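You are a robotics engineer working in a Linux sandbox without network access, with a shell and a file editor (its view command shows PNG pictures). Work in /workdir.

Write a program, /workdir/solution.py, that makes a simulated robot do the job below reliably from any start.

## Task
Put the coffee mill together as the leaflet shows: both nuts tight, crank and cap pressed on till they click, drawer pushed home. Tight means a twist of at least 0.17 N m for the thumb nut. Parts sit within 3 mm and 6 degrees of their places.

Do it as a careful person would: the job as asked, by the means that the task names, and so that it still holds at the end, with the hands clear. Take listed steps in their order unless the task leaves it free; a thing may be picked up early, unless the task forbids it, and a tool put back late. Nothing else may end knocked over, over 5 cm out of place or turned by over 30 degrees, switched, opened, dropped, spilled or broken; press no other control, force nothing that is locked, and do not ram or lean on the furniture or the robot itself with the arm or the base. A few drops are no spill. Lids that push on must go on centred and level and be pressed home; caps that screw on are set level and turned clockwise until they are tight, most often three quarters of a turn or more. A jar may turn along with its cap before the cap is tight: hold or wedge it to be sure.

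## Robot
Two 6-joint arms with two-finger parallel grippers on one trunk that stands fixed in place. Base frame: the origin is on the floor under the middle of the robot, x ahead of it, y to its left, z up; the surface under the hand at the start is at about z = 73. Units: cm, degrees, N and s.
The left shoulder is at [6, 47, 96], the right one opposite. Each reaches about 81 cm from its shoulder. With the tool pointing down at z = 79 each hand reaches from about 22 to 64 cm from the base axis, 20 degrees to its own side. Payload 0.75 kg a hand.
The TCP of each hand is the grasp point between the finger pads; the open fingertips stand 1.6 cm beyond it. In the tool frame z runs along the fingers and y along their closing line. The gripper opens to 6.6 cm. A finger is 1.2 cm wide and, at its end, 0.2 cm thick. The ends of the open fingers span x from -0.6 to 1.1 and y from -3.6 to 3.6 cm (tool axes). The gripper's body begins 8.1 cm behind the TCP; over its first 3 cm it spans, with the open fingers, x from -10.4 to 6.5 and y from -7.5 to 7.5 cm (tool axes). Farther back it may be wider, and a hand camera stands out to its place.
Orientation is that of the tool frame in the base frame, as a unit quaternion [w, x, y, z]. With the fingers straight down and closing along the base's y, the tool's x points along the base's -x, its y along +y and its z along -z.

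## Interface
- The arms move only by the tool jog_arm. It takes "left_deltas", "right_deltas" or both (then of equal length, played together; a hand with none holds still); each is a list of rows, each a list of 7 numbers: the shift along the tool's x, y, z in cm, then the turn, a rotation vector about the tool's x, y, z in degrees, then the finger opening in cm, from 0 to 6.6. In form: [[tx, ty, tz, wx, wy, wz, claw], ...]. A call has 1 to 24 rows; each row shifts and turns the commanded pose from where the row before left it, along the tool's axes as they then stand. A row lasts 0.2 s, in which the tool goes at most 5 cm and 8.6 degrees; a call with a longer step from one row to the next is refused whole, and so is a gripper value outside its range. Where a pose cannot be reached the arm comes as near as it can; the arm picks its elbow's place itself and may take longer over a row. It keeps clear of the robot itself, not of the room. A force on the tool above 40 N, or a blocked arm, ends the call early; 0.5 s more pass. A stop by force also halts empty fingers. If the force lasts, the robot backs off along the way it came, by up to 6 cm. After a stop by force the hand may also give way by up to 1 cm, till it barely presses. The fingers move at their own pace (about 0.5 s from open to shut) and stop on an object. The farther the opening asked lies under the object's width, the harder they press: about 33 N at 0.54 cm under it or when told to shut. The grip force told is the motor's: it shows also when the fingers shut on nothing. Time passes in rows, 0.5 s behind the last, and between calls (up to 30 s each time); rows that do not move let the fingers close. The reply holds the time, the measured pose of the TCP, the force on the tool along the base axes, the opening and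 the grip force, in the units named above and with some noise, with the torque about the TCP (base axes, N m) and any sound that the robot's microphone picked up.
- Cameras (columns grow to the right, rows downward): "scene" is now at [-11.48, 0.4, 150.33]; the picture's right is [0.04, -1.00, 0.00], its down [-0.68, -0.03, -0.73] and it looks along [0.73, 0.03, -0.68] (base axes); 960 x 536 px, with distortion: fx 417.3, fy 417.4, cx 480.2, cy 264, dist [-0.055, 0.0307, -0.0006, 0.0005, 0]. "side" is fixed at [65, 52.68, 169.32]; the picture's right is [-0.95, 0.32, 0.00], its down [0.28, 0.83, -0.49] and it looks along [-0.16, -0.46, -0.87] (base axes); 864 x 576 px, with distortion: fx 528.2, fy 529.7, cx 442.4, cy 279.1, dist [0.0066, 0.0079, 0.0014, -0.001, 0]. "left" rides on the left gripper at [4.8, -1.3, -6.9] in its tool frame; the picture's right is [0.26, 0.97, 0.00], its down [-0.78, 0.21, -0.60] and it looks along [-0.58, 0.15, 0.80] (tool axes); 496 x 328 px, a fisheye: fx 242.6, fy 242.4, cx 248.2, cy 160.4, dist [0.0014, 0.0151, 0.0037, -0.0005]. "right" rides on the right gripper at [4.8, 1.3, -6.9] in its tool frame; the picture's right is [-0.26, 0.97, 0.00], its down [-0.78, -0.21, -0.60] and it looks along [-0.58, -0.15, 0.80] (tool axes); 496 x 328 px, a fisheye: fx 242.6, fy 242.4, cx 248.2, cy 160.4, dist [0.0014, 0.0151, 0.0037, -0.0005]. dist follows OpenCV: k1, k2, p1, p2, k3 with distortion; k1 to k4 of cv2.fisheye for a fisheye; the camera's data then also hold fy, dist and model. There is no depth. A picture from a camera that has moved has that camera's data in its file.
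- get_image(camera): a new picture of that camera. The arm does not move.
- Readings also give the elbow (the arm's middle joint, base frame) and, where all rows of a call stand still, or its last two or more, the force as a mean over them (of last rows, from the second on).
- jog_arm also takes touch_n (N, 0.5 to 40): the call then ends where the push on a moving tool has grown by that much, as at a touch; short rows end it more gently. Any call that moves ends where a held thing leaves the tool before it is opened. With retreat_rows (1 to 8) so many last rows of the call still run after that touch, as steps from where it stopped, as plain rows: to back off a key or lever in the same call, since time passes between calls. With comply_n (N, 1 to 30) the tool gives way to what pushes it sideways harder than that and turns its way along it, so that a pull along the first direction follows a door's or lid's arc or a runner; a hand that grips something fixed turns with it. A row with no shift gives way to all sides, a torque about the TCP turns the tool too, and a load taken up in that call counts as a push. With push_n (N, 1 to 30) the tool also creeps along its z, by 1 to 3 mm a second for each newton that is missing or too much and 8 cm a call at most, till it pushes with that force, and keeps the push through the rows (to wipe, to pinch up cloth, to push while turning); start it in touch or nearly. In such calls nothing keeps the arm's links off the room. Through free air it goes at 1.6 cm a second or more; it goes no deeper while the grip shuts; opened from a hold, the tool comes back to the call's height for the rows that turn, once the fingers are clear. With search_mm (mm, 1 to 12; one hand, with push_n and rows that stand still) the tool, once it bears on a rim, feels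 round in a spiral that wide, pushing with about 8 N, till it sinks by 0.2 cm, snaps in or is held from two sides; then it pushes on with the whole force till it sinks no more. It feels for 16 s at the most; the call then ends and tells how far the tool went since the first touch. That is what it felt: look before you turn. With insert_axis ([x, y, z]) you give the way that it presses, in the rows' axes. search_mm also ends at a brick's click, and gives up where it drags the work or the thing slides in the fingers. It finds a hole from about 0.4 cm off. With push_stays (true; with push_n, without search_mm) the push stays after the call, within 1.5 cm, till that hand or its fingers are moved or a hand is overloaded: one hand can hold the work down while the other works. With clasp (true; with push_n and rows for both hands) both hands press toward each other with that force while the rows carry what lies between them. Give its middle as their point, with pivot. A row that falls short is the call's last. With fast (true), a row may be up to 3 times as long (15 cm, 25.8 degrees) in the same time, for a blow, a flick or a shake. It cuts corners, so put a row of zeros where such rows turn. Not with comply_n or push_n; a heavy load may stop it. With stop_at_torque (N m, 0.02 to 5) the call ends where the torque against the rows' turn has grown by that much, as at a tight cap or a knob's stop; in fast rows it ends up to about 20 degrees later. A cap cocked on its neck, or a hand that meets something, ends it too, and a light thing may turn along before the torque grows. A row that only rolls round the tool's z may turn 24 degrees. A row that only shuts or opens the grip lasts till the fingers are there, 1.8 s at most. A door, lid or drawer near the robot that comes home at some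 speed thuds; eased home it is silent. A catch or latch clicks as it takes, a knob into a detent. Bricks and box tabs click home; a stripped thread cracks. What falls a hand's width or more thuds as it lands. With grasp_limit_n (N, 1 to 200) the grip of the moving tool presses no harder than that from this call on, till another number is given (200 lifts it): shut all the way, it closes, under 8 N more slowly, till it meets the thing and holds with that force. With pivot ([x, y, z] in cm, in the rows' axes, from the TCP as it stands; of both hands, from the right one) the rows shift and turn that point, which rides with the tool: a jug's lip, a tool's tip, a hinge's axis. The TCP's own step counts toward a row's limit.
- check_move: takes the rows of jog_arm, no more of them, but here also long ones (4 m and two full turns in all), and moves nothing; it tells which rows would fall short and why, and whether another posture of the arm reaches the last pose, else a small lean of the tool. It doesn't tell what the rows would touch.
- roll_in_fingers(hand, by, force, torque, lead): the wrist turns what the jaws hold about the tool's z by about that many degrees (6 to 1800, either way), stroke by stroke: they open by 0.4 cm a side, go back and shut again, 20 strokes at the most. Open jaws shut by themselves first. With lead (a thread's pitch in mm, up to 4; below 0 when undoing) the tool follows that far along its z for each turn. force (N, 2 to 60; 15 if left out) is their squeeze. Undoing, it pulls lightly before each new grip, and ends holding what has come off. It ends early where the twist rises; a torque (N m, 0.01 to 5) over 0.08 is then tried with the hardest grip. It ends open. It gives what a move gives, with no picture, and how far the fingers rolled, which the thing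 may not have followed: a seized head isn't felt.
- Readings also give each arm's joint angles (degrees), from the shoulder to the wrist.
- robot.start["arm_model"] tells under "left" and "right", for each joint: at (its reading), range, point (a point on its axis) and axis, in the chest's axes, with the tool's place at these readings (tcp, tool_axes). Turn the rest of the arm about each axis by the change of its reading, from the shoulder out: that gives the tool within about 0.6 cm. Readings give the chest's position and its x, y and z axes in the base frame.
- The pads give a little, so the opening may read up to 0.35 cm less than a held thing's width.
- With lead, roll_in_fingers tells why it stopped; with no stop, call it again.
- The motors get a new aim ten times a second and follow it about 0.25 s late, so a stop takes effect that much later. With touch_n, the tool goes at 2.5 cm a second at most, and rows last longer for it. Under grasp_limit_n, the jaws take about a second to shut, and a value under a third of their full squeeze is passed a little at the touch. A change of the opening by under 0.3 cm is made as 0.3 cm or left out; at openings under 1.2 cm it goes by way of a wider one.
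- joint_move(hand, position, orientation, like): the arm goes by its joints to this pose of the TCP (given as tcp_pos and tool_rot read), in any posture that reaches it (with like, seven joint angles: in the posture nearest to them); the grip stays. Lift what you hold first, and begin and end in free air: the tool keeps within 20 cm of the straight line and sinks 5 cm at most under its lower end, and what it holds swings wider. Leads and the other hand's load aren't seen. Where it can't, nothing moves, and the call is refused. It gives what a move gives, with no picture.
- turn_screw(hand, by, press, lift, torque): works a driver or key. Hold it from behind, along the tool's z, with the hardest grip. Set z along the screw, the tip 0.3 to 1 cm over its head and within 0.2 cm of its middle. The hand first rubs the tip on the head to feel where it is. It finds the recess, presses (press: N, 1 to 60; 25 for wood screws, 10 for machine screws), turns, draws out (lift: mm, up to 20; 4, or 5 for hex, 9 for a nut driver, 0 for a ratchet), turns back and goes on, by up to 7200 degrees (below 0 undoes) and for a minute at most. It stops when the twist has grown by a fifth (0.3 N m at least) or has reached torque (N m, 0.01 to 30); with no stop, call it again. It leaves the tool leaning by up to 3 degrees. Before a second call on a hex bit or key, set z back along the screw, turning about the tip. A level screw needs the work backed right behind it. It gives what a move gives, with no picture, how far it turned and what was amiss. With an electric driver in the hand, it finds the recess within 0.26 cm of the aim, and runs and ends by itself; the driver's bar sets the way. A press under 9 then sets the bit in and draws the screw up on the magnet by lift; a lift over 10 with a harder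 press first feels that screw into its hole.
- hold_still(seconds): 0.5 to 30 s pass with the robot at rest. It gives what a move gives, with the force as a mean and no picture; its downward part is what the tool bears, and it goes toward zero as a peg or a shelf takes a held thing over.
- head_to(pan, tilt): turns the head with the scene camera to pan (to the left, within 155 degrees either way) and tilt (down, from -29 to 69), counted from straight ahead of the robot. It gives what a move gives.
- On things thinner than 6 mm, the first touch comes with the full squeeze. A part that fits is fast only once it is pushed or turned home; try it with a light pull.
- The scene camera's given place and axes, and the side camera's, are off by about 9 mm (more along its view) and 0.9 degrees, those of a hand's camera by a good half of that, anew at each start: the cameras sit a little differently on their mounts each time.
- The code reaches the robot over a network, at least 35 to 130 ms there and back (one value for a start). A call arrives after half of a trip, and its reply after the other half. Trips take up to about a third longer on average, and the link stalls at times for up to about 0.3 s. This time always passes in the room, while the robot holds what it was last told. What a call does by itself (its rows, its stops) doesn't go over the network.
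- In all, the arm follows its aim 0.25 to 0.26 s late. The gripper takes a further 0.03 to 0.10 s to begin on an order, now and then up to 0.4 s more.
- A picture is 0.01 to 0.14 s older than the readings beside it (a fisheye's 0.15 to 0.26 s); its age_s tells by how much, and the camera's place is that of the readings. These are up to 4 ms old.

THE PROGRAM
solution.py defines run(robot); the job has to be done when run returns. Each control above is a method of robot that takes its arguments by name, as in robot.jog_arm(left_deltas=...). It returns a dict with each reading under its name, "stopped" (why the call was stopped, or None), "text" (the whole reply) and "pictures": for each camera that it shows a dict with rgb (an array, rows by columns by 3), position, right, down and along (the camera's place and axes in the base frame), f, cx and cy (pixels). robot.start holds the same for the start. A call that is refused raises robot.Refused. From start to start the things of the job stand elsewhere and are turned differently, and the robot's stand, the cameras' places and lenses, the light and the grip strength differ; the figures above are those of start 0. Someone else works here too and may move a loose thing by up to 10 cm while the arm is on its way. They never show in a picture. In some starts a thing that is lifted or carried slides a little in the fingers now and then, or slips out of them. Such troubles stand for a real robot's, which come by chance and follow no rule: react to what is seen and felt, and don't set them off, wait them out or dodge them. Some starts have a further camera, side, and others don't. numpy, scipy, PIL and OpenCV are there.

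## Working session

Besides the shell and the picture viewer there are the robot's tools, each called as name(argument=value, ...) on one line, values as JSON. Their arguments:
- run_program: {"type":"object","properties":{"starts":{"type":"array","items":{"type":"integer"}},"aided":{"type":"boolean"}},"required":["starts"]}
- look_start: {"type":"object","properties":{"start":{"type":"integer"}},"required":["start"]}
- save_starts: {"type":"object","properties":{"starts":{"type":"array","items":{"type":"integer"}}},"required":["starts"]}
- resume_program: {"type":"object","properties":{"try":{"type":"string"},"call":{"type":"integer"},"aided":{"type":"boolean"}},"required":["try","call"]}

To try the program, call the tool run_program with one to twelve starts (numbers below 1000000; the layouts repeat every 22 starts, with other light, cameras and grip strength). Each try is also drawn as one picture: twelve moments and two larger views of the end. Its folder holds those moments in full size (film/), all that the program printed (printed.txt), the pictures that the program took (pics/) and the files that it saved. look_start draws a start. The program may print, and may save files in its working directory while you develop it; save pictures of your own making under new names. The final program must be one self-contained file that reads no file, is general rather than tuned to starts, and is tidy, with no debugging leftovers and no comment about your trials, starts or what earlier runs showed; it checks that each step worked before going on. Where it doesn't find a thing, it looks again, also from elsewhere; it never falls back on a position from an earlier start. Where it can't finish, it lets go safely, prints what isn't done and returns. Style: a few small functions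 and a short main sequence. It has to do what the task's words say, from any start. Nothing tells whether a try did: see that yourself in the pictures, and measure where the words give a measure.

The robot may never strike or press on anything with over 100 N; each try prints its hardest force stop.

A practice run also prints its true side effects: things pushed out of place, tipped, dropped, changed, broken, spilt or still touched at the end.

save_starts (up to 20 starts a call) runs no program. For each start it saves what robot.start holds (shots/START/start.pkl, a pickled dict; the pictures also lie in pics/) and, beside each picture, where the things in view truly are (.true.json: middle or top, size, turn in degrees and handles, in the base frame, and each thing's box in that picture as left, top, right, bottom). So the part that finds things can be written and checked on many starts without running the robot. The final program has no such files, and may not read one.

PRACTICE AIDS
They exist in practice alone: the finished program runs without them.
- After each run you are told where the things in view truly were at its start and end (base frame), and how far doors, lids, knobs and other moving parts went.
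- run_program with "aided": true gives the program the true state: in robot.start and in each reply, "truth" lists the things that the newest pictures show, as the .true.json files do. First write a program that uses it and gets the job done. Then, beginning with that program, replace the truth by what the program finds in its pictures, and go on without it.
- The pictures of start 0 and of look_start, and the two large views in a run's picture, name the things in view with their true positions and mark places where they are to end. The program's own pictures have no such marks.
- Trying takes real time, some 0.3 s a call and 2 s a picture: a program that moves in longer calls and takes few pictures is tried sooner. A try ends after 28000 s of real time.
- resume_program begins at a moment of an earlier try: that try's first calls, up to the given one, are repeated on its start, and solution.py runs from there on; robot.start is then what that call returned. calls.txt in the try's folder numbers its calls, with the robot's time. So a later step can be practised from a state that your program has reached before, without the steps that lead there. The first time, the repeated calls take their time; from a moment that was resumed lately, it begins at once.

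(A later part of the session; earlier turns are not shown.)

```bash
cd /workdir && ls && ls bak && cp -r src bak/src_0011 && wc -l src/*.py && cat mk.sh
```

```text
__pycache__
armerr.pkl
bak
base0.py
common.py
data
dev.py
dump.py
e1.py
e2.py
ed.py
lag.py
lag2.py
lag3.py
lag4.py
lag5.py
lag6.py
lagD.pkl
lagR.pkl
lg.sh
m0.py
m1.py
m10.py
m2.py
m3.py
m4.py
m5.py
m6.py
m7.py
m8.py
m9.py
mk.sh
mont.py
old
pf.py
pics
plot.py
r3.py
replay.py
runs
shots
show_parts.py
solution.py
src
start0
t_a.py
t_b.py
t_c1.py
t_cap.py
t_col.py
t_col2.py
t_dr.py
t_edge.py
t_f.py
t_f1.py
t_f2.py
t_f3.py
t_f4.py
t_f5.py
t_gt.py
t_h.py
t_id.py
t_k.py
t_mem.py
t_mill.py
t_mock.py
t_plan.py
t_shape.py
t_sw.py
t_tw.py
t_v.py
t_x1.py
tri.py
v
vis.py
x1.py
x2.py
x3.py
x4.py
x5.py
x6.py
x7.py
x8.py
src_0010
src_1900
src_2030
src_2100
src_2210
src_2350
   204 src/a_geom.py
    88 src/b_parts.py
   185 src/c_vision.py
   231 src/d_arm.py
   237 src/e_plan.py
    64 src/exp0.py
   122 src/f_calib.py
   300 src/f_find.py
   554 src/g_job.py
    36 src/kin0.py
    27 src/y_tools.py
   150 src/z_debug.py
  2198 total
#!/bin/bash
# usage: mk.sh LAST SKIP [checkpoint] [extra]
cd /workdir; (echo 'import os; os.environ["OMP_NUM_THREADS"]=os.environ["OPENBLAS_NUM_THREADS"]="1"'; cat src/[a-g]_*.py src/y_tools.py; echo "LAST, SKIP, RESUME = $1, [$2], '$3'"; cat src/z_debug.py; [ -n "$4" ] && cat $4) > solution.py; python3 -m py_compile solution.py && wc -l solution.py
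```

```bash
cd /workdir && cat src/g_job.py | sed -n 1,420p
```

```text
# ---------------------------------------------------------------- handling one part

PINCH = shift(Z)                              # where on the hand a part turns if it gives in the fingers


def is_holding(arm, width):
    return -0.55 < arm.gap - width < 0.35


def pick(bench, arm, part, grasp, hand):
    """Takes the part with this grasp and lifts it."""
    held, width = inv(part.world()) @ hand, part.kind.widths[grasp]
    arm.grip(opening(width))
    backs = np.outer([-3.5, -2, 0], axis_z(hand)) + np.outer([1.5, 2.5, 3], Z)
    q = arm.joints_for(shift(backs + 1.5 * Z) @ hand)
    choice = np.argmax(np.minimum(bench.room(arm, q), 0.8) - (strain(q) > 1.5))
    back = backs[choice]
    bench.travel(arm, q[choice])
    part.tried.append(hand)
    views = list(part.views)
    for away, reach in ((back, 20), (1.1 * Z, 10)):
        arm.move_straight(shift(away) @ arm.corrected(part.world() @ held))
        views.append(bench.snap(arm))
        poses = [part.pose, recentre(views[-1], part, reach)]
        if best_fit([(views[-1], part.loosen((0.3, 2)))], part, poses, (6, 4, 3, 2)) < 0.3:
            raise Trouble(f"the {part.kind.name} is not where it was")
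        arm.hand.pose, part.pose = part.anchor @ inv(part.pose) @ arm.hand.pose, part.anchor
        fit([(view, part.loosen((1, 2))) for view in views], (3, 2, 2))
    hand = arm.corrected(part.world() @ held)
    if not arm.ease(hand, tolerance=0.15, give=0.5):
        arm.relax()
    if norm(place(hand) - arm.position()) < 0.5:
        arm.grip(0)
    if not is_holding(arm, width):
        arm.grip(opening(width))
        arm.withdraw(4 * Z)
        raise Trouble(f"the fingers missed the {part.kind.name}")
    part.pose, part.parent, arm.load, arm.width = inv(arm.hand.pose) @ part.world(), arm.hand, part, width
    pinch = carry(part.pose @ held, np.zeros(3))
    part.pose = shift(-pinch[1] * Y) @ part.pose
    lift(bench, arm)
    part.held_support = 0.55
    study_load(bench, arm)


def to_go(bench, part):
    """How far the part is from its goal: along its way there, and aside from that."""
    offset = place(inv(bench.mill.world()) @ part.world()) - place(part.goal)
    return offset @ part.kind.way, norm(np.cross(offset, part.kind.way))


def lift(bench, arm):
    """Takes the load up, or off the mill by the way that it goes on; lets go of one that is stuck."""
    kind, start, (left, aside) = arm.load.kind, arm.position(), to_go(bench, arm.load)
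    with contextlib.suppress(Trouble):
        if aside < 1.2 and left < kind.gates[0] + 1:
            arm.withdraw((kind.gates[0] + 2 - left) * bench.mill.world()[:3, :3] @ kind.way)
        arm.withdraw(4 * Z)
    if norm(arm.position() - start) < 2:
        let_go(arm)
        raise Trouble(f"the {kind.name} is stuck")


def try_poses(part, views, poses, slack):
    """Fits the load to the views from each of these poses too; keeps the best if that is clearly better."""
    seen, support = part.pose, part.support
    if best_fit([(view, part.loosen(slack)) for view in views], part, poses, (12, 8, 6, 4)) < support + 0.05:
        part.pose, part.support = seen, support


def study_load(bench, arm):
    """Checks that the load is still in the fingers and sees how it sits there, even if it has slid."""
    part = arm.load
    if not is_holding(arm, arm.width):
        raise Trouble(f"the {part.kind.name} slipped out of the fingers")
    view, was = bench.snap(arm), part.pose
    if fit([(view, part.loosen((0.2, 0.1, 0.2, 1.5, 3, 1.5)))], (6, 4, 3, 2)) < 0.8 * part.held_support:
        slid = [shift([x, 0, z]) @ PINCH @ spin(Y, a) @ inv(PINCH) @ was
                for x, z, a in itertools.product((-0.7, 0, 0.7), (-0.4, 0.3, 1), (-12, 0, 12))]
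        try_poses(part, [view], slid, (1, 0.1, 1, 2, 15, 2))
    part.held_support = part.support
    return view


def let_go(arm):
    """Opens the fingers; the load stays where it is."""
    part = arm.load
    part.pose, part.parent, arm.load = part.world(), None, None
    arm.relax()
    arm.grip(opening(arm.width))


def hand_for(bench, arm, poses, shifts, extra=0.0):
    """The best hand pose that puts the load at one of the poses, or at one that is as good; each may cost extra."""
    part = arm.load
    hands = (np.reshape(poses, (-1, 1, 4, 4)) @ part.kind.turns @ inv(part.pose)).reshape(-1, 4, 4)
    costs = bench.hand_costs(arm, hands, opening(arm.width), shifts, bench.things(but=part) + bench.furniture, -0.3)
    if costs.min() == np.inf:
        raise Trouble(f"the {part.kind.name} sits badly in the fingers")
    return hands[(costs.reshape(-1, len(part.kind.turns)).T + extra).T.argmin()]


def set_down(bench, arm, poses):
    """Lays the load on the table in one of the poses; where the hand needs that, a little tipped."""
    kind, tips = arm.load.kind, np.array([0, 7, -7, 14, -14, 24, -24])
    options = [resting(kind, spin(axis, tip) @ pose, np.r_[carry(pose, kind.shape.middle)[:2], place(bench.board.pose)[2] + TABLE])
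               for pose in poses for axis in (X, Y) for tip in tips]
    hand = hand_for(bench, arm, options, [0.4 * Z, 4 * Z], np.tile(0.25 * np.abs(tips), 2 * len(poses)))
    bench.travel(arm, arm.joints_for(shift(4 * Z) @ hand))
    arm.move_straight(shift(Z) @ hand)
    arm.ease(shift(-0.5 * Z) @ hand, tolerance=0.1, pace=0.25, give=0.3)
    let_go(arm)
    arm.withdraw(4 * Z)


def shove(bench, step):
    """Pushes the box to the left by so many cm, with two fingertips on its side wall."""
    arm, way = bench.arms[int(step > 0)], np.sign(step) * bench.board.pose[:3, 1]
    heels, tilts, rolls = np.mgrid[-35:36:7, 30:80:4, 0:181:180].reshape(3, -1)
    turns = spin(way, heels) @ aim(bearing(way), tilts, rolls)
    hands = shift(place(bench.mill.world()) + 3.6 * Z - 5.9 * way) @ turns @ shift(-FINGERTIP * Z)
    costs = bench.hand_costs(arm, hands, 6, [-1.5 * way, 4 * Z - 2.5 * way], bench.things() + bench.furniture)
    costs += strain(arm.joints_for(shift(abs(step) * way) @ hands)) + 0.02 * np.abs(heels)
    if costs.min() == np.inf:
        raise Trouble("there is no room to push the box aside")
    hand = hands[costs.argmin()]
    bench.park(bench.other(arm))
    arm.grip(6)
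    bench.travel(arm, arm.joints_for(shift(4 * Z - 2.5 * way) @ hand))
    arm.move_straight(shift(-1.5 * way) @ hand)
    arm.ease(shift(abs(step) * way) @ hand, way=-way, tolerance=0.4, pace=0.5, give=3)
    bench.mill.pose = shift(np.sign(step) * max(0, (arm.position() - place(hand)) @ way) * Y) @ bench.mill.pose
    arm.relax()
    arm.withdraw(2 * Z - 3 * way)


def make_way(bench, part):
    """Where the box keeps both hands from the part, shoves it aside by as little as will do."""
    start, options = bench.mill.pose, []
    others = np.concatenate([carry(other.world(), other.kind.skin) for other in bench.loose()])
    for step in (0, 4, -4, 6, -6, 8, -8):
        bench.mill.pose = shift(step * Y) @ start
        if not step or distances(others, [bench.mill]).min() > 0.5 and options[0][0] > 7:
            cost = min(bench.grasp_costs(arm, part, part.world(), LIFTS)[0].min() for arm in bench.arms)
            options.append((cost + 0.5 * abs(step), abs(step), step))
    bench.mill.pose, step = start, min(options)[2]
    if step:
        shove(bench, step)
        locate(bench, part)


def put_back(bench):
    """Brings the box back to where it stood, if it has been shoved aside."""
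    for _ in range(3):
        overview(bench)
        if abs(place(bench.mill.pose)[1]) < 2:
            return
        shove(bench, -place(bench.mill.pose)[1])
    raise Trouble("the box would not go back to its place")


def fetch(bench, part):
    """Gets the part, just located, into a hand that can seat it, by way of the table if need be."""
    make_way(bench, part)
    for toll in (1.5, 2.5, 4, 8):
        goal = bench.mill.world() @ part.goal
        arm, grasp, hand, pose = bench.plan(part, goal, toll)
        bench.park(bench.other(arm))
        pick(bench, arm, part, grasp, hand)
        if pose is goal:
            return arm
        set_down(bench, arm, [pose])
        part.tried.clear()
        locate(bench, part)
    raise Trouble(f"the {part.kind.name} would not come to lie right")


# ---------------------------------------------------------------- putting a part in its place


PLAY = {SPINDLE: (0.04, 0.04, 0.02, 1, 1, 1), NUT: (0.02, 0.02, 0.15, 0.1, 0.1, 0.1),    # of parts that are built in
        CRANK: (0.12, 2), CAP: (0.12, 1), DRAWER: (0.2, 2)}


def watch(bench, arm, point, goal):
    """Posts the other hand, clear of the load's way to goal, so that its camera sees point past this hand's fingers."""
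    other, ahead = bench.other(arm), np.cross(arm.hand.pose[:3, 1], Z)
    ahead, toward = bearing(ahead * np.sign(ahead @ axis_z(arm.hand.pose))), bearing(point - other.shoulder)
    sight = (toward, 45) if arm.load.kind is DRAWER else (min((ahead + 110, ahead - 110), key=lambda a: abs(wrap(a - toward))), 15)
    arm.claim = arm.joints_for(shift(np.outer([0.3, 0.6, 1], place(goal) - place(arm.load.world()))) @ arm.hand.anchor)
    other.grip(WIDE_OPEN)
    q = bench.viewpoint(other, point, *sight, 14)
    arm.claim = []
    if q is None:
        bench.park(other)
    else:
        bench.travel(other, q)


def track(bench, views, *bodies):
    """Fits the box, which may have slid, the parts on it, which have some play, and these bodies to the views."""
    bench.mill.loosen((0.2, 0.2, 0.01, 0.01, 0.01, 1))
    for part in bench.seated():
        part.loosen(PLAY.get(part.kind, (0.06, 0.06, 0.02, 0.3, 0.3, 1))).anchor = part.seat
    support = fit(itertools.product(views, [bench.mill, *bench.seated(), *bodies]), (6, 4, 4, 3, 2, 2))
    for body in (bench.mill, *bench.seated()):
        body.loosen(None)
    if not views or (bench.mill.support if bench.mill.points > 40 else support) < 0.25:
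        raise Trouble("the box is not where it was")


def measure(bench, arm, seat, gate=0.0):
    """Sees from both hands how the load stands to its seat.

    Returns the seat by the arm's readings, lined up with the spindle as it leans at the gate, and the distance left.
    """
    part = arm.load
    views, slack = [study_load(bench, arm), bench.snap(bench.other(arm))], (0.15, 0.05, 0.15, 1, 2, 1)
    track(bench, views, part.loosen((0.3, 4) if part.kind is DRAWER else slack))
    if part.kind is CRANK and part.support < 0.47:
        try_poses(part, views, PINCH @ turn(bench.random.normal(0, 5, (20, 3))) @ inv(PINCH) @ part.pose, (0.3, 0.05, 0.3, 8, 8, 8))
        track(bench, views, part.loosen(slack))
    left = (place(inv(bench.mill.world()) @ part.world()) - place(seat)) @ part.kind.way
    if gate and place(seat)[2] + gate > 12:
        seat = shift(carry(bench.seated()[0].pose, (place(seat)[2] + gate - BOX_TOP) * Z) * [1, 1, 0]) @ seat
    return arm.corrected(bench.mill.world() @ seat), left


def pass_gate(bench, arm, seat, gate):
    """Lines the load up over a narrow place and takes it through, feeling for the way where it catches."""
    part, goal = arm.load, bench.mill.world() @ seat
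    hover, near, through = [shift((gate + above) * Z) for above in (1.2, 0.35, -0.5)]
    watch(bench, arm, place(goal) + gate * Z, shift(max(gate - 3.2, 0) * Z) @ goal)
    for attempt in range(5):
        if attempt or norm(place(hover @ goal) - place(part.world())) > 1.5:
            arm.move_straight(hover @ goal @ inv(part.pose))
        arm.ease(near @ measure(bench, arm, seat, gate)[0], part.pose, Z, 0.07)
        free = arm.ease(through @ measure(bench, arm, seat, gate)[0], part.pose, Z, 0.06, 0.2)
        goal, left = measure(bench, arm, seat, gate)
        if left > gate - 0.3 and not free:
            arm.feel_for_hole()
            goal, left = measure(bench, arm, seat, gate)
        if left < gate - 0.25:
            return
    raise Trouble(f"the {part.kind.name} would not go on")


def slot_in(bench, arm, seat, gate):
    """Takes the drawer into its opening corner first: slewed, it goes on till it touches, aside to the jamb, and in."""
    part, goal, side = arm.load, bench.mill.world() @ seat, np.sign(arm.shoulder[1])
    way, across = np.array([DRAWER.way, side * Y]) @ bench.mill.world()[:3, :3].T
    hover, near, touch = [shift((gate + out) * way + 0.45 * across + up * Z) for out, up in ((1.5, 0.7), (0.65, 0.25), (-0.2, -0.1))]
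    slew = spin(Z, 6 * side)
    watch(bench, arm, place(goal) + gate * way, shift((gate - 4) * way) @ goal)
    for _ in range(4):
        arm.move_straight(hover @ goal @ slew @ inv(part.pose))
        arm.ease(near @ measure(bench, arm, seat)[0] @ slew, part.pose, way, 0.08)
        arm.ease(touch @ measure(bench, arm, seat)[0] @ slew, part.pose, way, 0.1, 0.2, 0.3)
        arm.ease(shift(-across - 0.1 * way) @ arm.hand.anchor @ part.pose, part.pose, across, 0.3, 0.2, 0.3)
        arm.ease(shift(-way) @ arm.hand.anchor @ part.pose, part.pose, way, 0.2, 0.25, 0.5)
        goal, left = measure(bench, arm, seat)
        if left < gate - 0.4:
            return
    raise Trouble("the drawer would not go in")


def insert(bench, arm):
    """Takes the load through its gates and on to its seat, as far as it goes in freely."""
    part, kind = arm.load, arm.load.kind
    enter, rise = (slot_in, 1) if kind is DRAWER else (pass_gate, 0)
    way = bench.mill.world()[:3, :3] @ kind.way
    tips = np.array([0 * X, X, -X, Y, -Y])
    hand = hand_for(bench, arm, bench.mill.world() @ part.goal @ turn(3 * tips), seating_shifts(kind), 4 * norm(tips, axis=1))
    seat = inv(bench.mill.world()) @ hand @ part.pose
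    bench.travel(arm, arm.joints_for(shift((kind.gates[0] + 3) * way + rise * Z) @ hand))
    for gate in kind.gates:
        enter(bench, arm, seat, gate)
    goal, left = measure(bench, arm, seat)
    end = kind.proud + (0.1 if kind is CAP else -0.3)         # a cap that is half pressed on may catch too high
    for _ in range(8):
        free = arm.ease(shift(max(left - 3, end) * way) @ goal, part.pose, way, 0.15, give=0.6)
        goal, left = measure(bench, arm, seat)
        if left < kind.proud + (0.5 if free else 1.1):
            return
    raise Trouble(f"the {kind.name} stuck on its way to its place")


def sits(bench, part, views):
    """Whether the views show the part in its place, or ready to be screwed or pushed home. If so, it gets a seat."""
    kind, part.pose, part.parent, part.seat = part.kind, part.world(), None, None
    if norm(to_go(bench, part)) > kind.proud + 2:
        return False
    track(bench, views)
    goals = bench.mill.world() @ shift(kind.proud * kind.way) @ part.goal @ kind.turns
    goal = goals[norm(turn_of(goals @ inv(part.pose)), axis=1).argmin()]
    support = best_fit([(view, part.loosen((0.4, 3))) for view in views], part, [part.pose, goal], (6, 4, 3, 2))
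    left, aside = to_go(bench, part)
    tilt, yaw = angle_between(axis_z(part.pose), axis_z(goal)), abs(turn_of(goal @ inv(part.pose))[2]) * (len(kind.turns) < 3)
    if support > 0.35 and -0.3 < left < kind.hang and aside < 0.6 and tilt < (11 if kind is CRANK else 7) and yaw < 6:
        part.parent = bench.mill
        part.pose = part.seat = shift(max(left, 0) * (kind in FINISH) * kind.way) @ part.goal
    return part.seat is not None


def build_in(bench, part):
    """Fetches the part, puts it in its place and makes sure that it sits."""
    locate(bench, part)
    if sits(bench, part, part.views):
        return
    arm = fetch(bench, part)
    arm.clicks = bench.other(arm).clicks = 0
    insert(bench, arm)
    let_go(arm)
    arm.withdraw(4 * bench.mill.world()[:3, :3] @ part.kind.way)
    if not sits(bench, part, [bench.snap(hand) for hand in bench.arms]):
        raise Trouble(f"the {part.kind.name} does not sit in its place")


# ---------------------------------------------------------------- pushing, pressing and screwing parts home


def drawer_gap(bench, drawer):
    """Looks at the drawer from both sides and tells how far it stands out."""
    front = carry(bench.mill.world(), np.array([-8.5, 0, 3]))
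    views = []
    for arm in bench.arms:
        arm.grip(WIDE_OPEN)
        views += bench.look(arm, front, -60 * np.sign(arm.shoulder[1]), 40, 19)
    track(bench, views)
    poses = shift(np.outer(np.arange(0, 6, 0.4), DRAWER.way)) @ drawer.goal
    if best_fit([(view, drawer.loosen((2, 0.1, 0.1, 0.3, 0.5, 0.5))) for view in views], drawer, poses, (6, 4, 3)) < 0.25:
        raise Trouble("the drawer was not made out")
    return to_go(bench, drawer)[0]


def push_home(bench, drawer):
    """Pushes the drawer against its stop by its front, with the fingers to either side of the knob."""
    left = to_go(bench, drawer)[0]
    for _ in range(3):
        way, hands = bench.mill.world()[:3, :3] @ DRAWER.way, bench.mill.world() @ drawer.goal @ DRAWER.grasps[DRAWER.seating]
        shifts, bodies = np.outer([-0.8, left + 3], way), bench.things(but=drawer) + bench.furniture
        costs = np.array([bench.hand_costs(arm, hands, 2.6, shifts, bodies) for arm in bench.arms])
        side, grasp = np.unravel_index(costs.argmin(), costs.shape)
        arm, hand = bench.arms[side], hands[grasp]
        bench.park(bench.other(arm))
        arm.grip(2.6)
        bench.travel(arm, arm.joints_for(shift((left + 3) * way + 2 * Z) @ hand))
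        arm.move_straight(shift((left + 2) * way) @ hand)
        arm.ease(shift(-1.8 * way) @ hand, way=way, tolerance=0.2, give=0.6)
        arm.relax()
        arm.withdraw(4 * way + Z)
        drawer.pose = drawer.seat = drawer.goal
        left = drawer_gap(bench, drawer)
        if left < 0.2:
            return
    raise Trouble("the drawer did not go home")


def bearing_poses(bench, arm, spots, azimuths, gap):
    """Hand poses in which the fingertips' lower corner bears on these spots; that corner; and their costs."""
    tilts = bench.random.uniform(15, 60, len(spots))
    corners = spin(Z, bench.random.choice([0, 180], len(spots))) @ shift([0.5, 0, FINGERTIP])
    hands = shift(spots) @ aim(azimuths, tilts) @ inv(corners)
    return hands, corners, bench.hand_costs(arm, hands, gap, [0.4 * Z, 4 * Z], bench.things() + bench.furniture) + 0.02 * tilts


def press_home(bench, part):
    """Presses the cap, or the crank to either side of the spindle, with the fingertips until it clicks."""
    gap, top = (1.2, 1.22 * Z) if part.kind is CRANK else (0, 1.8 * Z)
    spots = np.tile(carry(part.world(), top), (300, 1))
    options = [(arm, *bearing_poses(bench, arm, spots, bench.random.uniform(-40, 40, 300), gap)) for arm in bench.arms]
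    arm, hands, corners, costs = min(options, key=lambda option: option[3].min())
    hand, corner = hands[costs.argmin()], corners[costs.argmin()]
    bench.park(bench.other(arm))
    arm.grip(3)
    bench.travel(arm, arm.joints_for(shift(4 * Z) @ hand))
    arm.move_straight(shift(2 * Z) @ hand)
    track(bench, [bench.snap(arm)])
    goal = shift(place(arm.corrected(part.world() @ shift(top))) - spots[0]) @ hand @ corner
    arm.ease(shift(0.8 * Z) @ goal, corner, tolerance=0.08)
    arm.grip(gap)
    arm.ease(shift(-0.6 * Z) @ goal, corner, tolerance=0.08, pace=0.2, give=0.4)
    arm.press(corner, Z, 20 if part.kind is CAP and arm.clicks + bench.other(arm).clicks else 34)
    arm.grip(3)
    arm.withdraw(4 * Z)
    if not arm.clicks + bench.other(arm).clicks:
        raise Trouble(f"the {part.kind.name} did not click")


def swing(bench, arm, nut):
    """The best clockwise run of grasps round the nut, in the nut's frame, and its merit; the box may yet slide a little."""
    angles = np.arange(360, 0, -SWING_STEP)
    grasps = shift(1.15 * Z) @ spin(Y, 180 + np.r_[-60:-23:2, 24:61:2]) @ shift((0.75 - FINGERTIP) * Z)
    grasps = spin(Z, angles) @ grasps[:, None]
    hands = bench.mill.world() @ nut.goal @ grasps.reshape(-1, 4, 4)
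    costs = bench.hand_costs(arm, hands, NUT_OPENING, [0 * Z, 0.8 * Z], bench.things(but=nut) + bench.furniture)
    costs += np.minimum(strain(arm.joints_for(shift(1.2 * unit(nut.centre() - arm.shoulder)) @ hands)), 2)
    costs = np.tile(costs.reshape(len(grasps), -1), 2)
    merits = np.array([[count / (1 + (np.max(costs[:, first:first + count + 1], axis=1) / 2.5) ** 3) * (count > 1)
                        for first in range(len(angles))] for count in range(6)])
    count, first, lean = np.unravel_index(merits.argmax(), merits.shape)
    return np.roll(grasps[lean], -first, 0)[:count + 1], merits.max()


def holding_pose(bench, arm):
    """The best pose in which the shut fingers bear on the box, clear of the other hand, and its cost."""
    spots = carry(bench.mill.world(), np.c_[bench.random.uniform(-4.9, 4.9, (4000, 2)), np.full(4000, BOX_TOP)])
    spots = spots[distances(spots + 0.5 * Z, bench.seated()) > 1.3]
    azimuths = bearing(spots - arm.shoulder) + bench.random.uniform(-50, 50, len(spots))
    hands, _, costs = bearing_poses(bench, arm, spots, azimuths, 0)
    for i in np.flatnonzero(costs < np.inf):
        centres, radii = arm.balls(arm.joints_for(hands[i]), 0)
        costs[i] += 3 * np.exp(0.5 - (bench.apart(arm, centres) - radii).min() / 2)
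    return hands[costs.argmin()], costs.min()


def share_work(bench, nut):
    """Decides which hand turns the nut. Returns that arm, its grasps, and the pose in which the other holds the box."""
```

```bash
cd /workdir && sed -n 420,560p src/g_job.py; cat src/z_debug.py src/y_tools.py
```

```text
    """Decides which hand turns the nut. Returns that arm, its grasps, and the pose in which the other holds the box."""
    options = []
    for arm in bench.arms:
        grasps, merit = swing(bench, arm, nut)
        arm.claim = arm.joints_for(bench.mill.world() @ nut.seat @ grasps)
        hold, cost = holding_pose(bench, bench.other(arm))
        arm.claim = []
        options.append((merit / (1 + (cost / 5) ** 4), arm, grasps, hold))
    merit, *best = max(options, key=lambda option: option[0])
    if merit < 0.1:
        raise Trouble("there is no room to turn the thumb nut")
    return best


def stroke(arm, hands, claw, force):
    """Swings the hand through these poses with this claw, and back with open fingers. Returns the twist that it read."""
    off = arm.position() - place(hands[0])
    if norm(off) > 0.25:
        arm.ease(hands[0], way=np.sign(off[2]) * Z, tolerance=0.15)
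    if norm(arm.position() - place(hands[0])) > 0.6:
        raise Trouble("the hand cannot get at the thumb nut")
    arm.follow(arm.joints_for(hands[1:]), 20, claw, force)
    if not (claw or is_holding(arm, 2.4)):
        raise Trouble("the fingers lost hold of the thumb nut")
    twist = arm.torque[2]
    arm.follow(arm.joints_for(hands[-2::-1]), 20, NUT_OPENING)
    return twist


def turn_until_tight(bench, arm, nut, grasps):
    """Turns the nut, five strokes at a time, until the twist shows it tight or the fingers only slip round it.

    The first five, with open fingers, show what twist the arm reads by itself.
    """
    heights, twists = [], []
    for _ in range(2 * 360 // (SWING_STEP * (len(grasps) - 1))):
        track(bench, [bench.snap(arm)])
        if nut.support < 0.3:
            raise Trouble("the thumb nut is not on its stud")
        heights.append(np.clip(to_go(bench, nut)[0], -0.2, NUT.proud))
        nut.seat = shift(heights[-1] * Z) @ nut.goal
        hands = arm.corrected(bench.mill.world() @ nut.seat) @ grasps
        claw, force = (0, -5 * Z * (heights[-1] > 0.5)) if twists else (NUT_OPENING, 0 * Z)
        twists.append(np.median([stroke(arm, hands, claw, force) for _ in range(5)]))
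        stalled = len(heights) > 4 and heights[-4] - heights[-1] < 0.03
        if heights[-1] < 0.25 and (stalled or twists[-1] - twists[0] > TIGHT):
            return
    raise Trouble("the thumb nut did not come tight")


def screw_down(bench, nut):
    """Tightens the nut with one hand while the other presses the box onto the board."""
    for arm in bench.arms:
        bench.park(arm)
    arm, grasps, hold = share_work(bench, nut)
    holder, first = bench.other(arm), bench.mill.world() @ nut.seat @ grasps[0]
    holder.grip(0)
    bench.travel(holder, holder.joints_for(shift(4 * Z) @ hold))
    holder.move_straight(shift(Z) @ hold)
    holder.ease(shift(-0.8 * Z) @ hold, give=0.5)
    holder.follow([holder.q], force=-22 * Z)
    arm.grip(NUT_OPENING)
    bench.travel(arm, arm.joints_for(shift(4 * Z) @ first))
    arm.move_straight(shift(1.5 * Z) @ first)
    turn_until_tight(bench, arm, nut, grasps)
    for hand in (arm, holder):
        hand.relax()
        hand.withdraw(4 * Z)


NUT_OPENING, SWING_STEP = 3.4, 8
TIGHT = 0.22                                  # N m, with a margin for the errors of the reading
FINISH = {NUT: screw_down, CRANK: press_home, CAP: press_home, DRAWER: push_home}


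# ---------------------------------------------------------------- the job


def recover(bench):
    """Takes both hands clear; what one of them still holds is set down on the table."""
    for arm in bench.arms:
        arm.claim = []
        arm.relax()
        if arm.load and is_holding(arm, arm.width):
            lift(bench, arm)
            continue
        if arm.load:
            let_go(arm)
        if bench.room(arm, arm.q[None])[0] < 1.5:
            arm.grip(arm.gap + 0.8 * (arm.claw == 0))
            arm.withdraw(2 * Z - 2.5 * axis_z(arm.hand.anchor))
    for arm in sorted(bench.arms, key=lambda arm: arm.load is not None):
        if arm.load:
            set_down(bench, arm, bench.stopovers(arm.load, [rest for rest in arm.load.kind.rests if rest[2, 2] > -0.5]))
        bench.park(arm)


def assemble(bench, part):
    """Builds the part in, unless it sits from an earlier attempt, and screws, presses or pushes it home."""
    if part.seat is not None:
        overview(bench)
        sits(bench, part, look_closely(bench, part))
    if part.seat is None:
        build_in(bench, part)
    if part.kind in FINISH:
        FINISH[part.kind](bench, part)
    part.pose = part.seat = part.goal


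def persist(bench, step, *arguments):
    """Does a step; where it goes wrong, clears up and begins it anew."""
    for attempt in range(10):
        try:
            if attempt:
                recover(bench)
            return step(bench, *arguments)
        except (Trouble, bench.robot.Refused) as trouble:
            print(f"Setback: {trouble}.")
    raise Trouble("too many setbacks")


def run(robot):
    bench, done = Bench(robot), 0
    try:
        persist(bench, get_ready)
        persist(bench, survey)
        for done, part in enumerate(bench.parts):
            persist(bench, assemble, part)
        done += 1
        persist(bench, put_back)
        print("The mill is put together.")
    except Trouble:
        print(f"Stopped. Not done: {', '.join(part.kind.name for part in bench.parts[done:]) or 'putting the box back'}.")
        with contextlib.suppress(Trouble):
            persist(bench, recover)


import os, pickle, time, traceback
from PIL import Image
np.set_printoptions(precision=2, suppress=True, linewidth=200)
LOGF = open('log.txt', 'w')
T0 = time.time()
def log(*a):
    print('%4d %4.0f %4.0f' % (Spy.count, time.time() - T0, time.process_time()), *a, file=LOGF, flush=True)
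class Spy:
    count = 0; truth = {}; pic = 0; rows = []; F = None
    def __init__(s, robot):
        s.robot, s.start, s.Refused = robot, robot.start, robot.Refused
        s.see(robot.start)
    def see(s, d):
        if d.get('truth'):
            Spy.last = d['truth']
            for name in {t['name'] for t in d['truth']}:
                ts = [t for t in d['truth'] if t['name'] == name]
                if name == 'thumb nut' and len(ts) == 1 and len(Spy.truth.get(name, [])) == 2: ts.append(max(Spy.truth[name], key=lambda t: norm(np.subtract(t['centre'], ts[0]['centre']))))
                Spy.truth[name] = ts
            if Spy.F is None and 'mill box' in Spy.truth: Spy.F = true_mill(Spy.truth['mill box'])
    def __getattr__(s, name):
        f = getattr(s.robot, name)
        def call(**k):
            if time.time() - T0 > 4500: raise SystemError('out of time')
            d = f(**k); Spy.count += 1; s.see(d)
            if name == 'jog_arm':
                side = 'left' if 'left_deltas' in k else 'right'; rows = k[side + '_deltas']
                Spy.rows.append((side, rows, {a: b for a, b in k.items() if 'deltas' not in a}, {a: b for a, b in d.items() if a.startswith(side) or a in ('stopped', 'time_s')}))
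                odd = [l for l in d['text'].split('\n') if l and not l.startswith(('left', 'right', 'chest', 'head', 'time_s', 'stops so far'))]
                opts = {a: b for a, b in k.items() if 'deltas' not in a}
                log('   jog', side[0], len(rows), 'claw', round(rows[-1][6], 2), opts or '', 'pos', d[side + '_tcp_pos'], 'F', d[side + '_ft_force'], 'M', d[side + '_torque'], 'gap', d[side + '_finger_gap'], d[side + '_finger_force'], '!!' + str(odd) if odd else '')
            elif name == 'get_image': Spy.pic += 1
            return d
        return call
def traced(f, show=lambda *a, **k: ''):
    def g(*a, **k):
        log('>', f.__name__, show(*a, **k))
        try: return f(*a, **k)
        except Trouble as e: log('TROUBLE in', f.__name__, e); raise
    g.__name__ = f.__name__
    return g
def shot(tag, views, bodies, at, half=90):
    ims = [overlay(v, bodies, S=3, at=at, half=half) for v in views]
    if ims: Image.fromarray(np.concatenate(ims, 1)).save('o_%04d_%s.jpg' % (Spy.count, tag), quality=85)
def pose_text(T): return '%s tilt %.1f@%.0f yaw %.1f' % (place(T), angle_between(axis_z(T), Z), bearing(axis_z(T)), bearing(T[:, 0]))
def true_near(bench, part):
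    if Spy.F is None: return ''
    M = true_mill(Spy.truth['mill box']); est = carry(inv(bench.mill.world()), part.centre())
    t = min(Spy.truth.get(part.kind.name, [dict(centre=[0, 0, 0], tilt=0, yaw=0)]), key=lambda t: norm(carry(inv(M), np.array(t['centre'])) - est)); c = carry(inv(M), np.array(t['centre']))
    return 'true %s tilt %s yaw %s err %s' % (c.round(1), t['tilt'], t['yaw'], est - c)
_track = track
def track(bench, views, *bodies):
    _track(bench, views, *bodies); bench.views = views
    if not bodies and bench.seated() and bench.seated()[-1].kind in (CRANK, CAP) and len(views) == 1:
        p = bench.seated()[-1]; log('  top', difference(p.pose, p.goal), 'sup %.2f' % p.support, true_near(bench, p)); shot('top', views, [bench.mill] + bench.seated(), place(p.world()))
    if not bodies and bench.seated() and bench.seated()[-1].kind is NUT and len(views) == 1:
        nut = bench.seated()[-1]; log('  nut z %.2f sup %.2f' % (nut.pose[2, 3] - nut.goal[2, 3], nut.support), true_near(bench, nut), 'box %.2f' % bench.mill.support, 'mill', difference(bench.mill.pose, np.eye(4))[[0, 1, 5]])
        if Spy.pic % 3 == 0: shot('nut', views, [bench.mill] + bench.seated(), nut.centre())
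_measure = measure
def measure(bench, arm, seat, gate=0):
    r = _measure(bench, arm, seat, gate); p = arm.load
    log('  measure', p.kind.name, 'off', difference(arm.hand.anchor @ p.pose, r[0]), 'sup %.2f box %.2f' % (p.support, bench.mill.support), 'lean', *[turn_of(s.pose @ inv(s.seat))[:2] for s in bench.seated()[:1]], 'mill', difference(bench.mill.pose, np.eye(4))[[0, 1, 5]], true_near(bench, p))
    shot('measure', bench.views, [bench.mill, p] + bench.seated(), place(p.world()))
    return r
_sits = sits
def sits(bench, p, views):
    far = norm(to_go(bench, p)) > p.kind.proud + 2; r = _sits(bench, p, views)
    if not far: log('  sits', p.kind.name, r, Spy.fitted, 'sup %.2f' % p.support, p.points, true_near(bench, p)); shot('sits', views, [bench.mill, p], p.centre())
    return r
_to_go = to_go
def to_go(bench, p):
    r = _to_go(bench, p); Spy.fitted = np.array(r); return r
_register = register
def register(view, mover, bodies, reach):
    was = mover.pose; s = _register(view, mover, bodies, reach); log('  register', reach, 'sup %.2f' % s, difference(mover.pose, was), 'board', place(bodies[1].pose)); return s
_overview = overview
def overview(bench):
    v = _overview(bench); log('  overview mill', difference(bench.mill.pose, np.eye(4))[[0, 1, 5]], 'sup %.2f' % bench.mill.support, 'board', place(bench.board.pose), 'true', '' if Spy.F is None else difference(inv(Spy.F) @ true_mill(Spy.truth['mill box']), np.eye(4))[[0, 1, 5]]); return v
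_stroke = stroke
def stroke(arm, hands, claw, force):
    r = _stroke(arm, hands, claw, force); log('  stroke', len(hands) - 1, claw, force[2], r, arm.gap); return r
_study = study_load
def study_load(bench, arm):
    v = _study(bench, arm); p = arm.load
    log('  study', p.kind.name, 'sup %.2f' % p.support, 'moved', difference(p.pose, p.anchor), 'gap', arm.gap)
    if Spy.fresh or norm(difference(p.pose, p.anchor)[:3]) > .3: shot('study', [v], [p], p.centre(), 110)
    Spy.fresh = False; return v
Spy.fresh = True
_likeness = likeness
def likeness(clues, p):
    Spy.best = p; Spy.like = _likeness(clues, p); return Spy.like
_identify = identify
def identify(bench, p, views):
    r = _identify(bench, p, views); log('  identify', p.kind.name, r, 'sup %.2f like %.2f' % (Spy.best.support, Spy.like), pose_text(p.pose), true_near(bench, p)); shot('locate', views, [p], p.centre(), 70); Spy.fresh = True; return r
_place = place_parts
def place_parts(bench, clues, parts):
    _place(bench, clues, parts)
    for p in parts: log('  found', p.kind.name, carry(inv(bench.board.pose), p.centre()), true_near(bench, p))
_ease = Arm.ease
def ease(self, goal, *a, **k):
    tip = a[0] if a else np.eye(4); c = Spy.count; e = place(goal) - place(self.hand.anchor @ tip); ok = _ease(self, goal, *a, **k); log('  eased', ok, Spy.count - c, e, 'left', difference(goal, self.hand.anchor @ tip)); return ok
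Arm.ease = ease
_follow = Arm.follow
def follow(self, path, *a, **k):
    r = _follow(self, path, *a, **k); log('   followed', self.side, 'q', self.q.round(0), 'miss', path[-1] - self.q, place(self.pose_at(path[-1])) - self.position()); return r
Arm.follow = follow
pick = traced(pick, lambda b, arm, part, g, hand: '%s %s tilt %.0f az %.0f %s depth %.2f' % (arm.side, part.kind.name, angle_between(axis_z(hand), -Z), bearing(axis_z(hand)), '^' if hand[2, 0] > 0 else 'v', part.kind.depths[g]))
_gap = drawer_gap
def drawer_gap(bench, p):
    try: r = _gap(bench, p)
    finally: shot('gap', bench.views, [bench.mill, p], carry(p.world(), np.array([0, -9, 2.])))
    log('  gap %.2f sup %.2f' % (r, p.support), p.points, len(bench.views), true_near(bench, p)); return r
_press = Arm.press
def press(self, *a):
    c = Spy.count; _press(self, *a); log('  pressed', self.clicks, Spy.count - c, self.side, 'tilt %.0f az %.0f' % (angle_between(axis_z(self.hand.anchor), -Z), bearing(axis_z(self.hand.anchor))), Spy.rows[-2][3][self.side + '_ft_force'])
Arm.press = press
set_down, insert, let_go, share_work, survey, recover, fetch, locate, get_ready, assemble, lift = map(traced, (set_down, insert, let_go, share_work, survey, recover, fetch, locate, get_ready, assemble, lift)); shove = traced(shove, lambda b, s: s); FINISH = {k: traced(f) for k, f in FINISH.items()}; pass_gate = traced(pass_gate, lambda b, a, s, g: g)

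def checkpoint(b, step):
    pack = dict(head=b.head and b.head.pose, mill=b.mill.pose, board=b.board.pose, parts=[(p.pose, p.seat) for p in b.parts], random=b.random, arms=[{k: getattr(a, k) for k in ('bias', 'tool', 'doubt', 'claw', 'sent', 'given_mount', 'mount', 'told', 'gap', 'force')} for a in b.arms])
    pickle.dump(dict(bench=pack, step=step, count=Spy.count, F=Spy.F, truth=Spy.truth, key=Spy.key), open('ck_%s.pkl' % step, 'wb'))
    log('CHECKPOINT', step, 'call', Spy.count)
def restore(robot, path):
    D = pickle.load(open(path, 'rb')); s = D['bench']; Spy.count, Spy.F = D['count'], D['F']; Spy.truth = {**D['truth'], **Spy.truth}; Spy.key = D['key']
    robot.start = dict(robot.start, pictures={k: dict(position=np.zeros(3), right=X, down=Y, along=Z) for k in ('left', 'right')})
    if 'left_tcp_pos' not in robot.start: robot.start = dict(robot.hold_still(seconds=0.5), pictures=robot.start['pictures'])
    b = Bench(robot); b.mill.pose = s['mill']; b.board.pose = s['board']; b.random = s['random']; b.head = Body(None, s['head'])
    for a, d in zip(b.arms, s['arms']): a.__dict__.update(d); a.read(robot.start)
    for p, (p.pose, p.seat) in zip(b.parts, s['parts']):
        if p.seat is not None: p.parent = b.mill
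    return b, D['step']

def run(robot):
    robot = Spy(robot); step = -1
    try:
        if RESUME and robot.start.get('time_s', 1) > 0: bench, first = restore(robot, RESUME)
        else:
            bench, first, Spy.key = Bench(robot), 0, 0
            persist(bench, get_ready)
            for arm in bench.arms: log('bias', arm.bias, difference(arm.tool, TOOL))
            persist(bench, survey)
        for step, p in list(enumerate(bench.parts))[first:LAST]:
            checkpoint(bench, step)
            if step not in SKIP: persist(bench, assemble, p)
        checkpoint(bench, LAST); persist(bench, put_back); print('done')
    except Exception:
        log(traceback.format_exc()); print('step', step, traceback.format_exc()[-100:])
    pickle.dump((Spy.rows, {k: v for k, v in robot.start.items() if k != 'pictures'}), open('rows.pkl', 'wb'))


KINDS = {k.name: k for k, _ in STEPS}
def overlay(v,bodies,S=3,at=None,half=None,col=(0,255,255),spacing=4):
    from PIL import Image
    im=cv2.resize(v.picture['rgb'],None,fx=S,fy=S,interpolation=cv2.INTER_CUBIC)
    for k,b in enumerate(bodies):
        p,t=v.outline(b,spacing)
        for u in v.project(carry(b.world(),p)):
            cv2.circle(im,tuple(np.rint(((u+.5)*S-.5)*16).astype(int)),12,col,-1,cv2.LINE_AA,4)
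    if at is not None:
        c=np.rint((v.project(np.array(at,float))+.5)*S).astype(int);h=int(half*S)
        im=np.array(Image.fromarray(im).crop((c[0]-h,c[1]-h,c[0]+h,c[1]+h)))
    return im
def true_mill(truth):
    t=[t for t in truth if t['name']=='mill box'][0];return shift([t['centre'][0],t['centre'][1],74.5])@spin(Z,t['yaw']+90)
def true_poses(t,F):
    """candidate poses of a truth entry, the most likely first"""
    k=KINDS[t['name']];mid=shift(-k.shape.middle);c=shift(t['centre']);yaw=t['yaw']+(180 if k is DRAWER else 0)*0
    if t['tilt'] in (0,180): Ts=[c@spin(Z,yaw+a)@spin(X,t['tilt'])@mid for a in ((0,180) if k is DRAWER else (0,))];return Ts
    if k is CRANK and t['tilt']>60: Ts=[c@spin(Z,yaw)@spin(Y,a)@spin(X,s*t['tilt'])@mid for s in(1,-1) for a in range(-15,16,3)]
    elif t['tilt']>80: Ts=[c@spin(Z,yaw+a)@spin(X,t['tilt'])@mid for a in range(0,360,15)]
    else: Ts=[c@spin(Z,a)@spin(X,t['tilt'])@spin(Z,yaw+b-a)@mid for a in range(0,360,10) for b in ((0,180) if k is DRAWER else (0,))]
    G=[Body(BOARD,F),Body(Shape(SURROUNDS.solids[0]),F)];pts=np.r_[k.shape.corners,k.shape.edges(99*Z+X,.3)[0]]
    def pen(T):
        d=np.array([distances(carry(T,pts),[g]).min() for g in G]);return abs(d.min())+(.3*abs(d.max()) if t['tilt']<80 else 0)
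    return sorted(Ts,key=pen)
```

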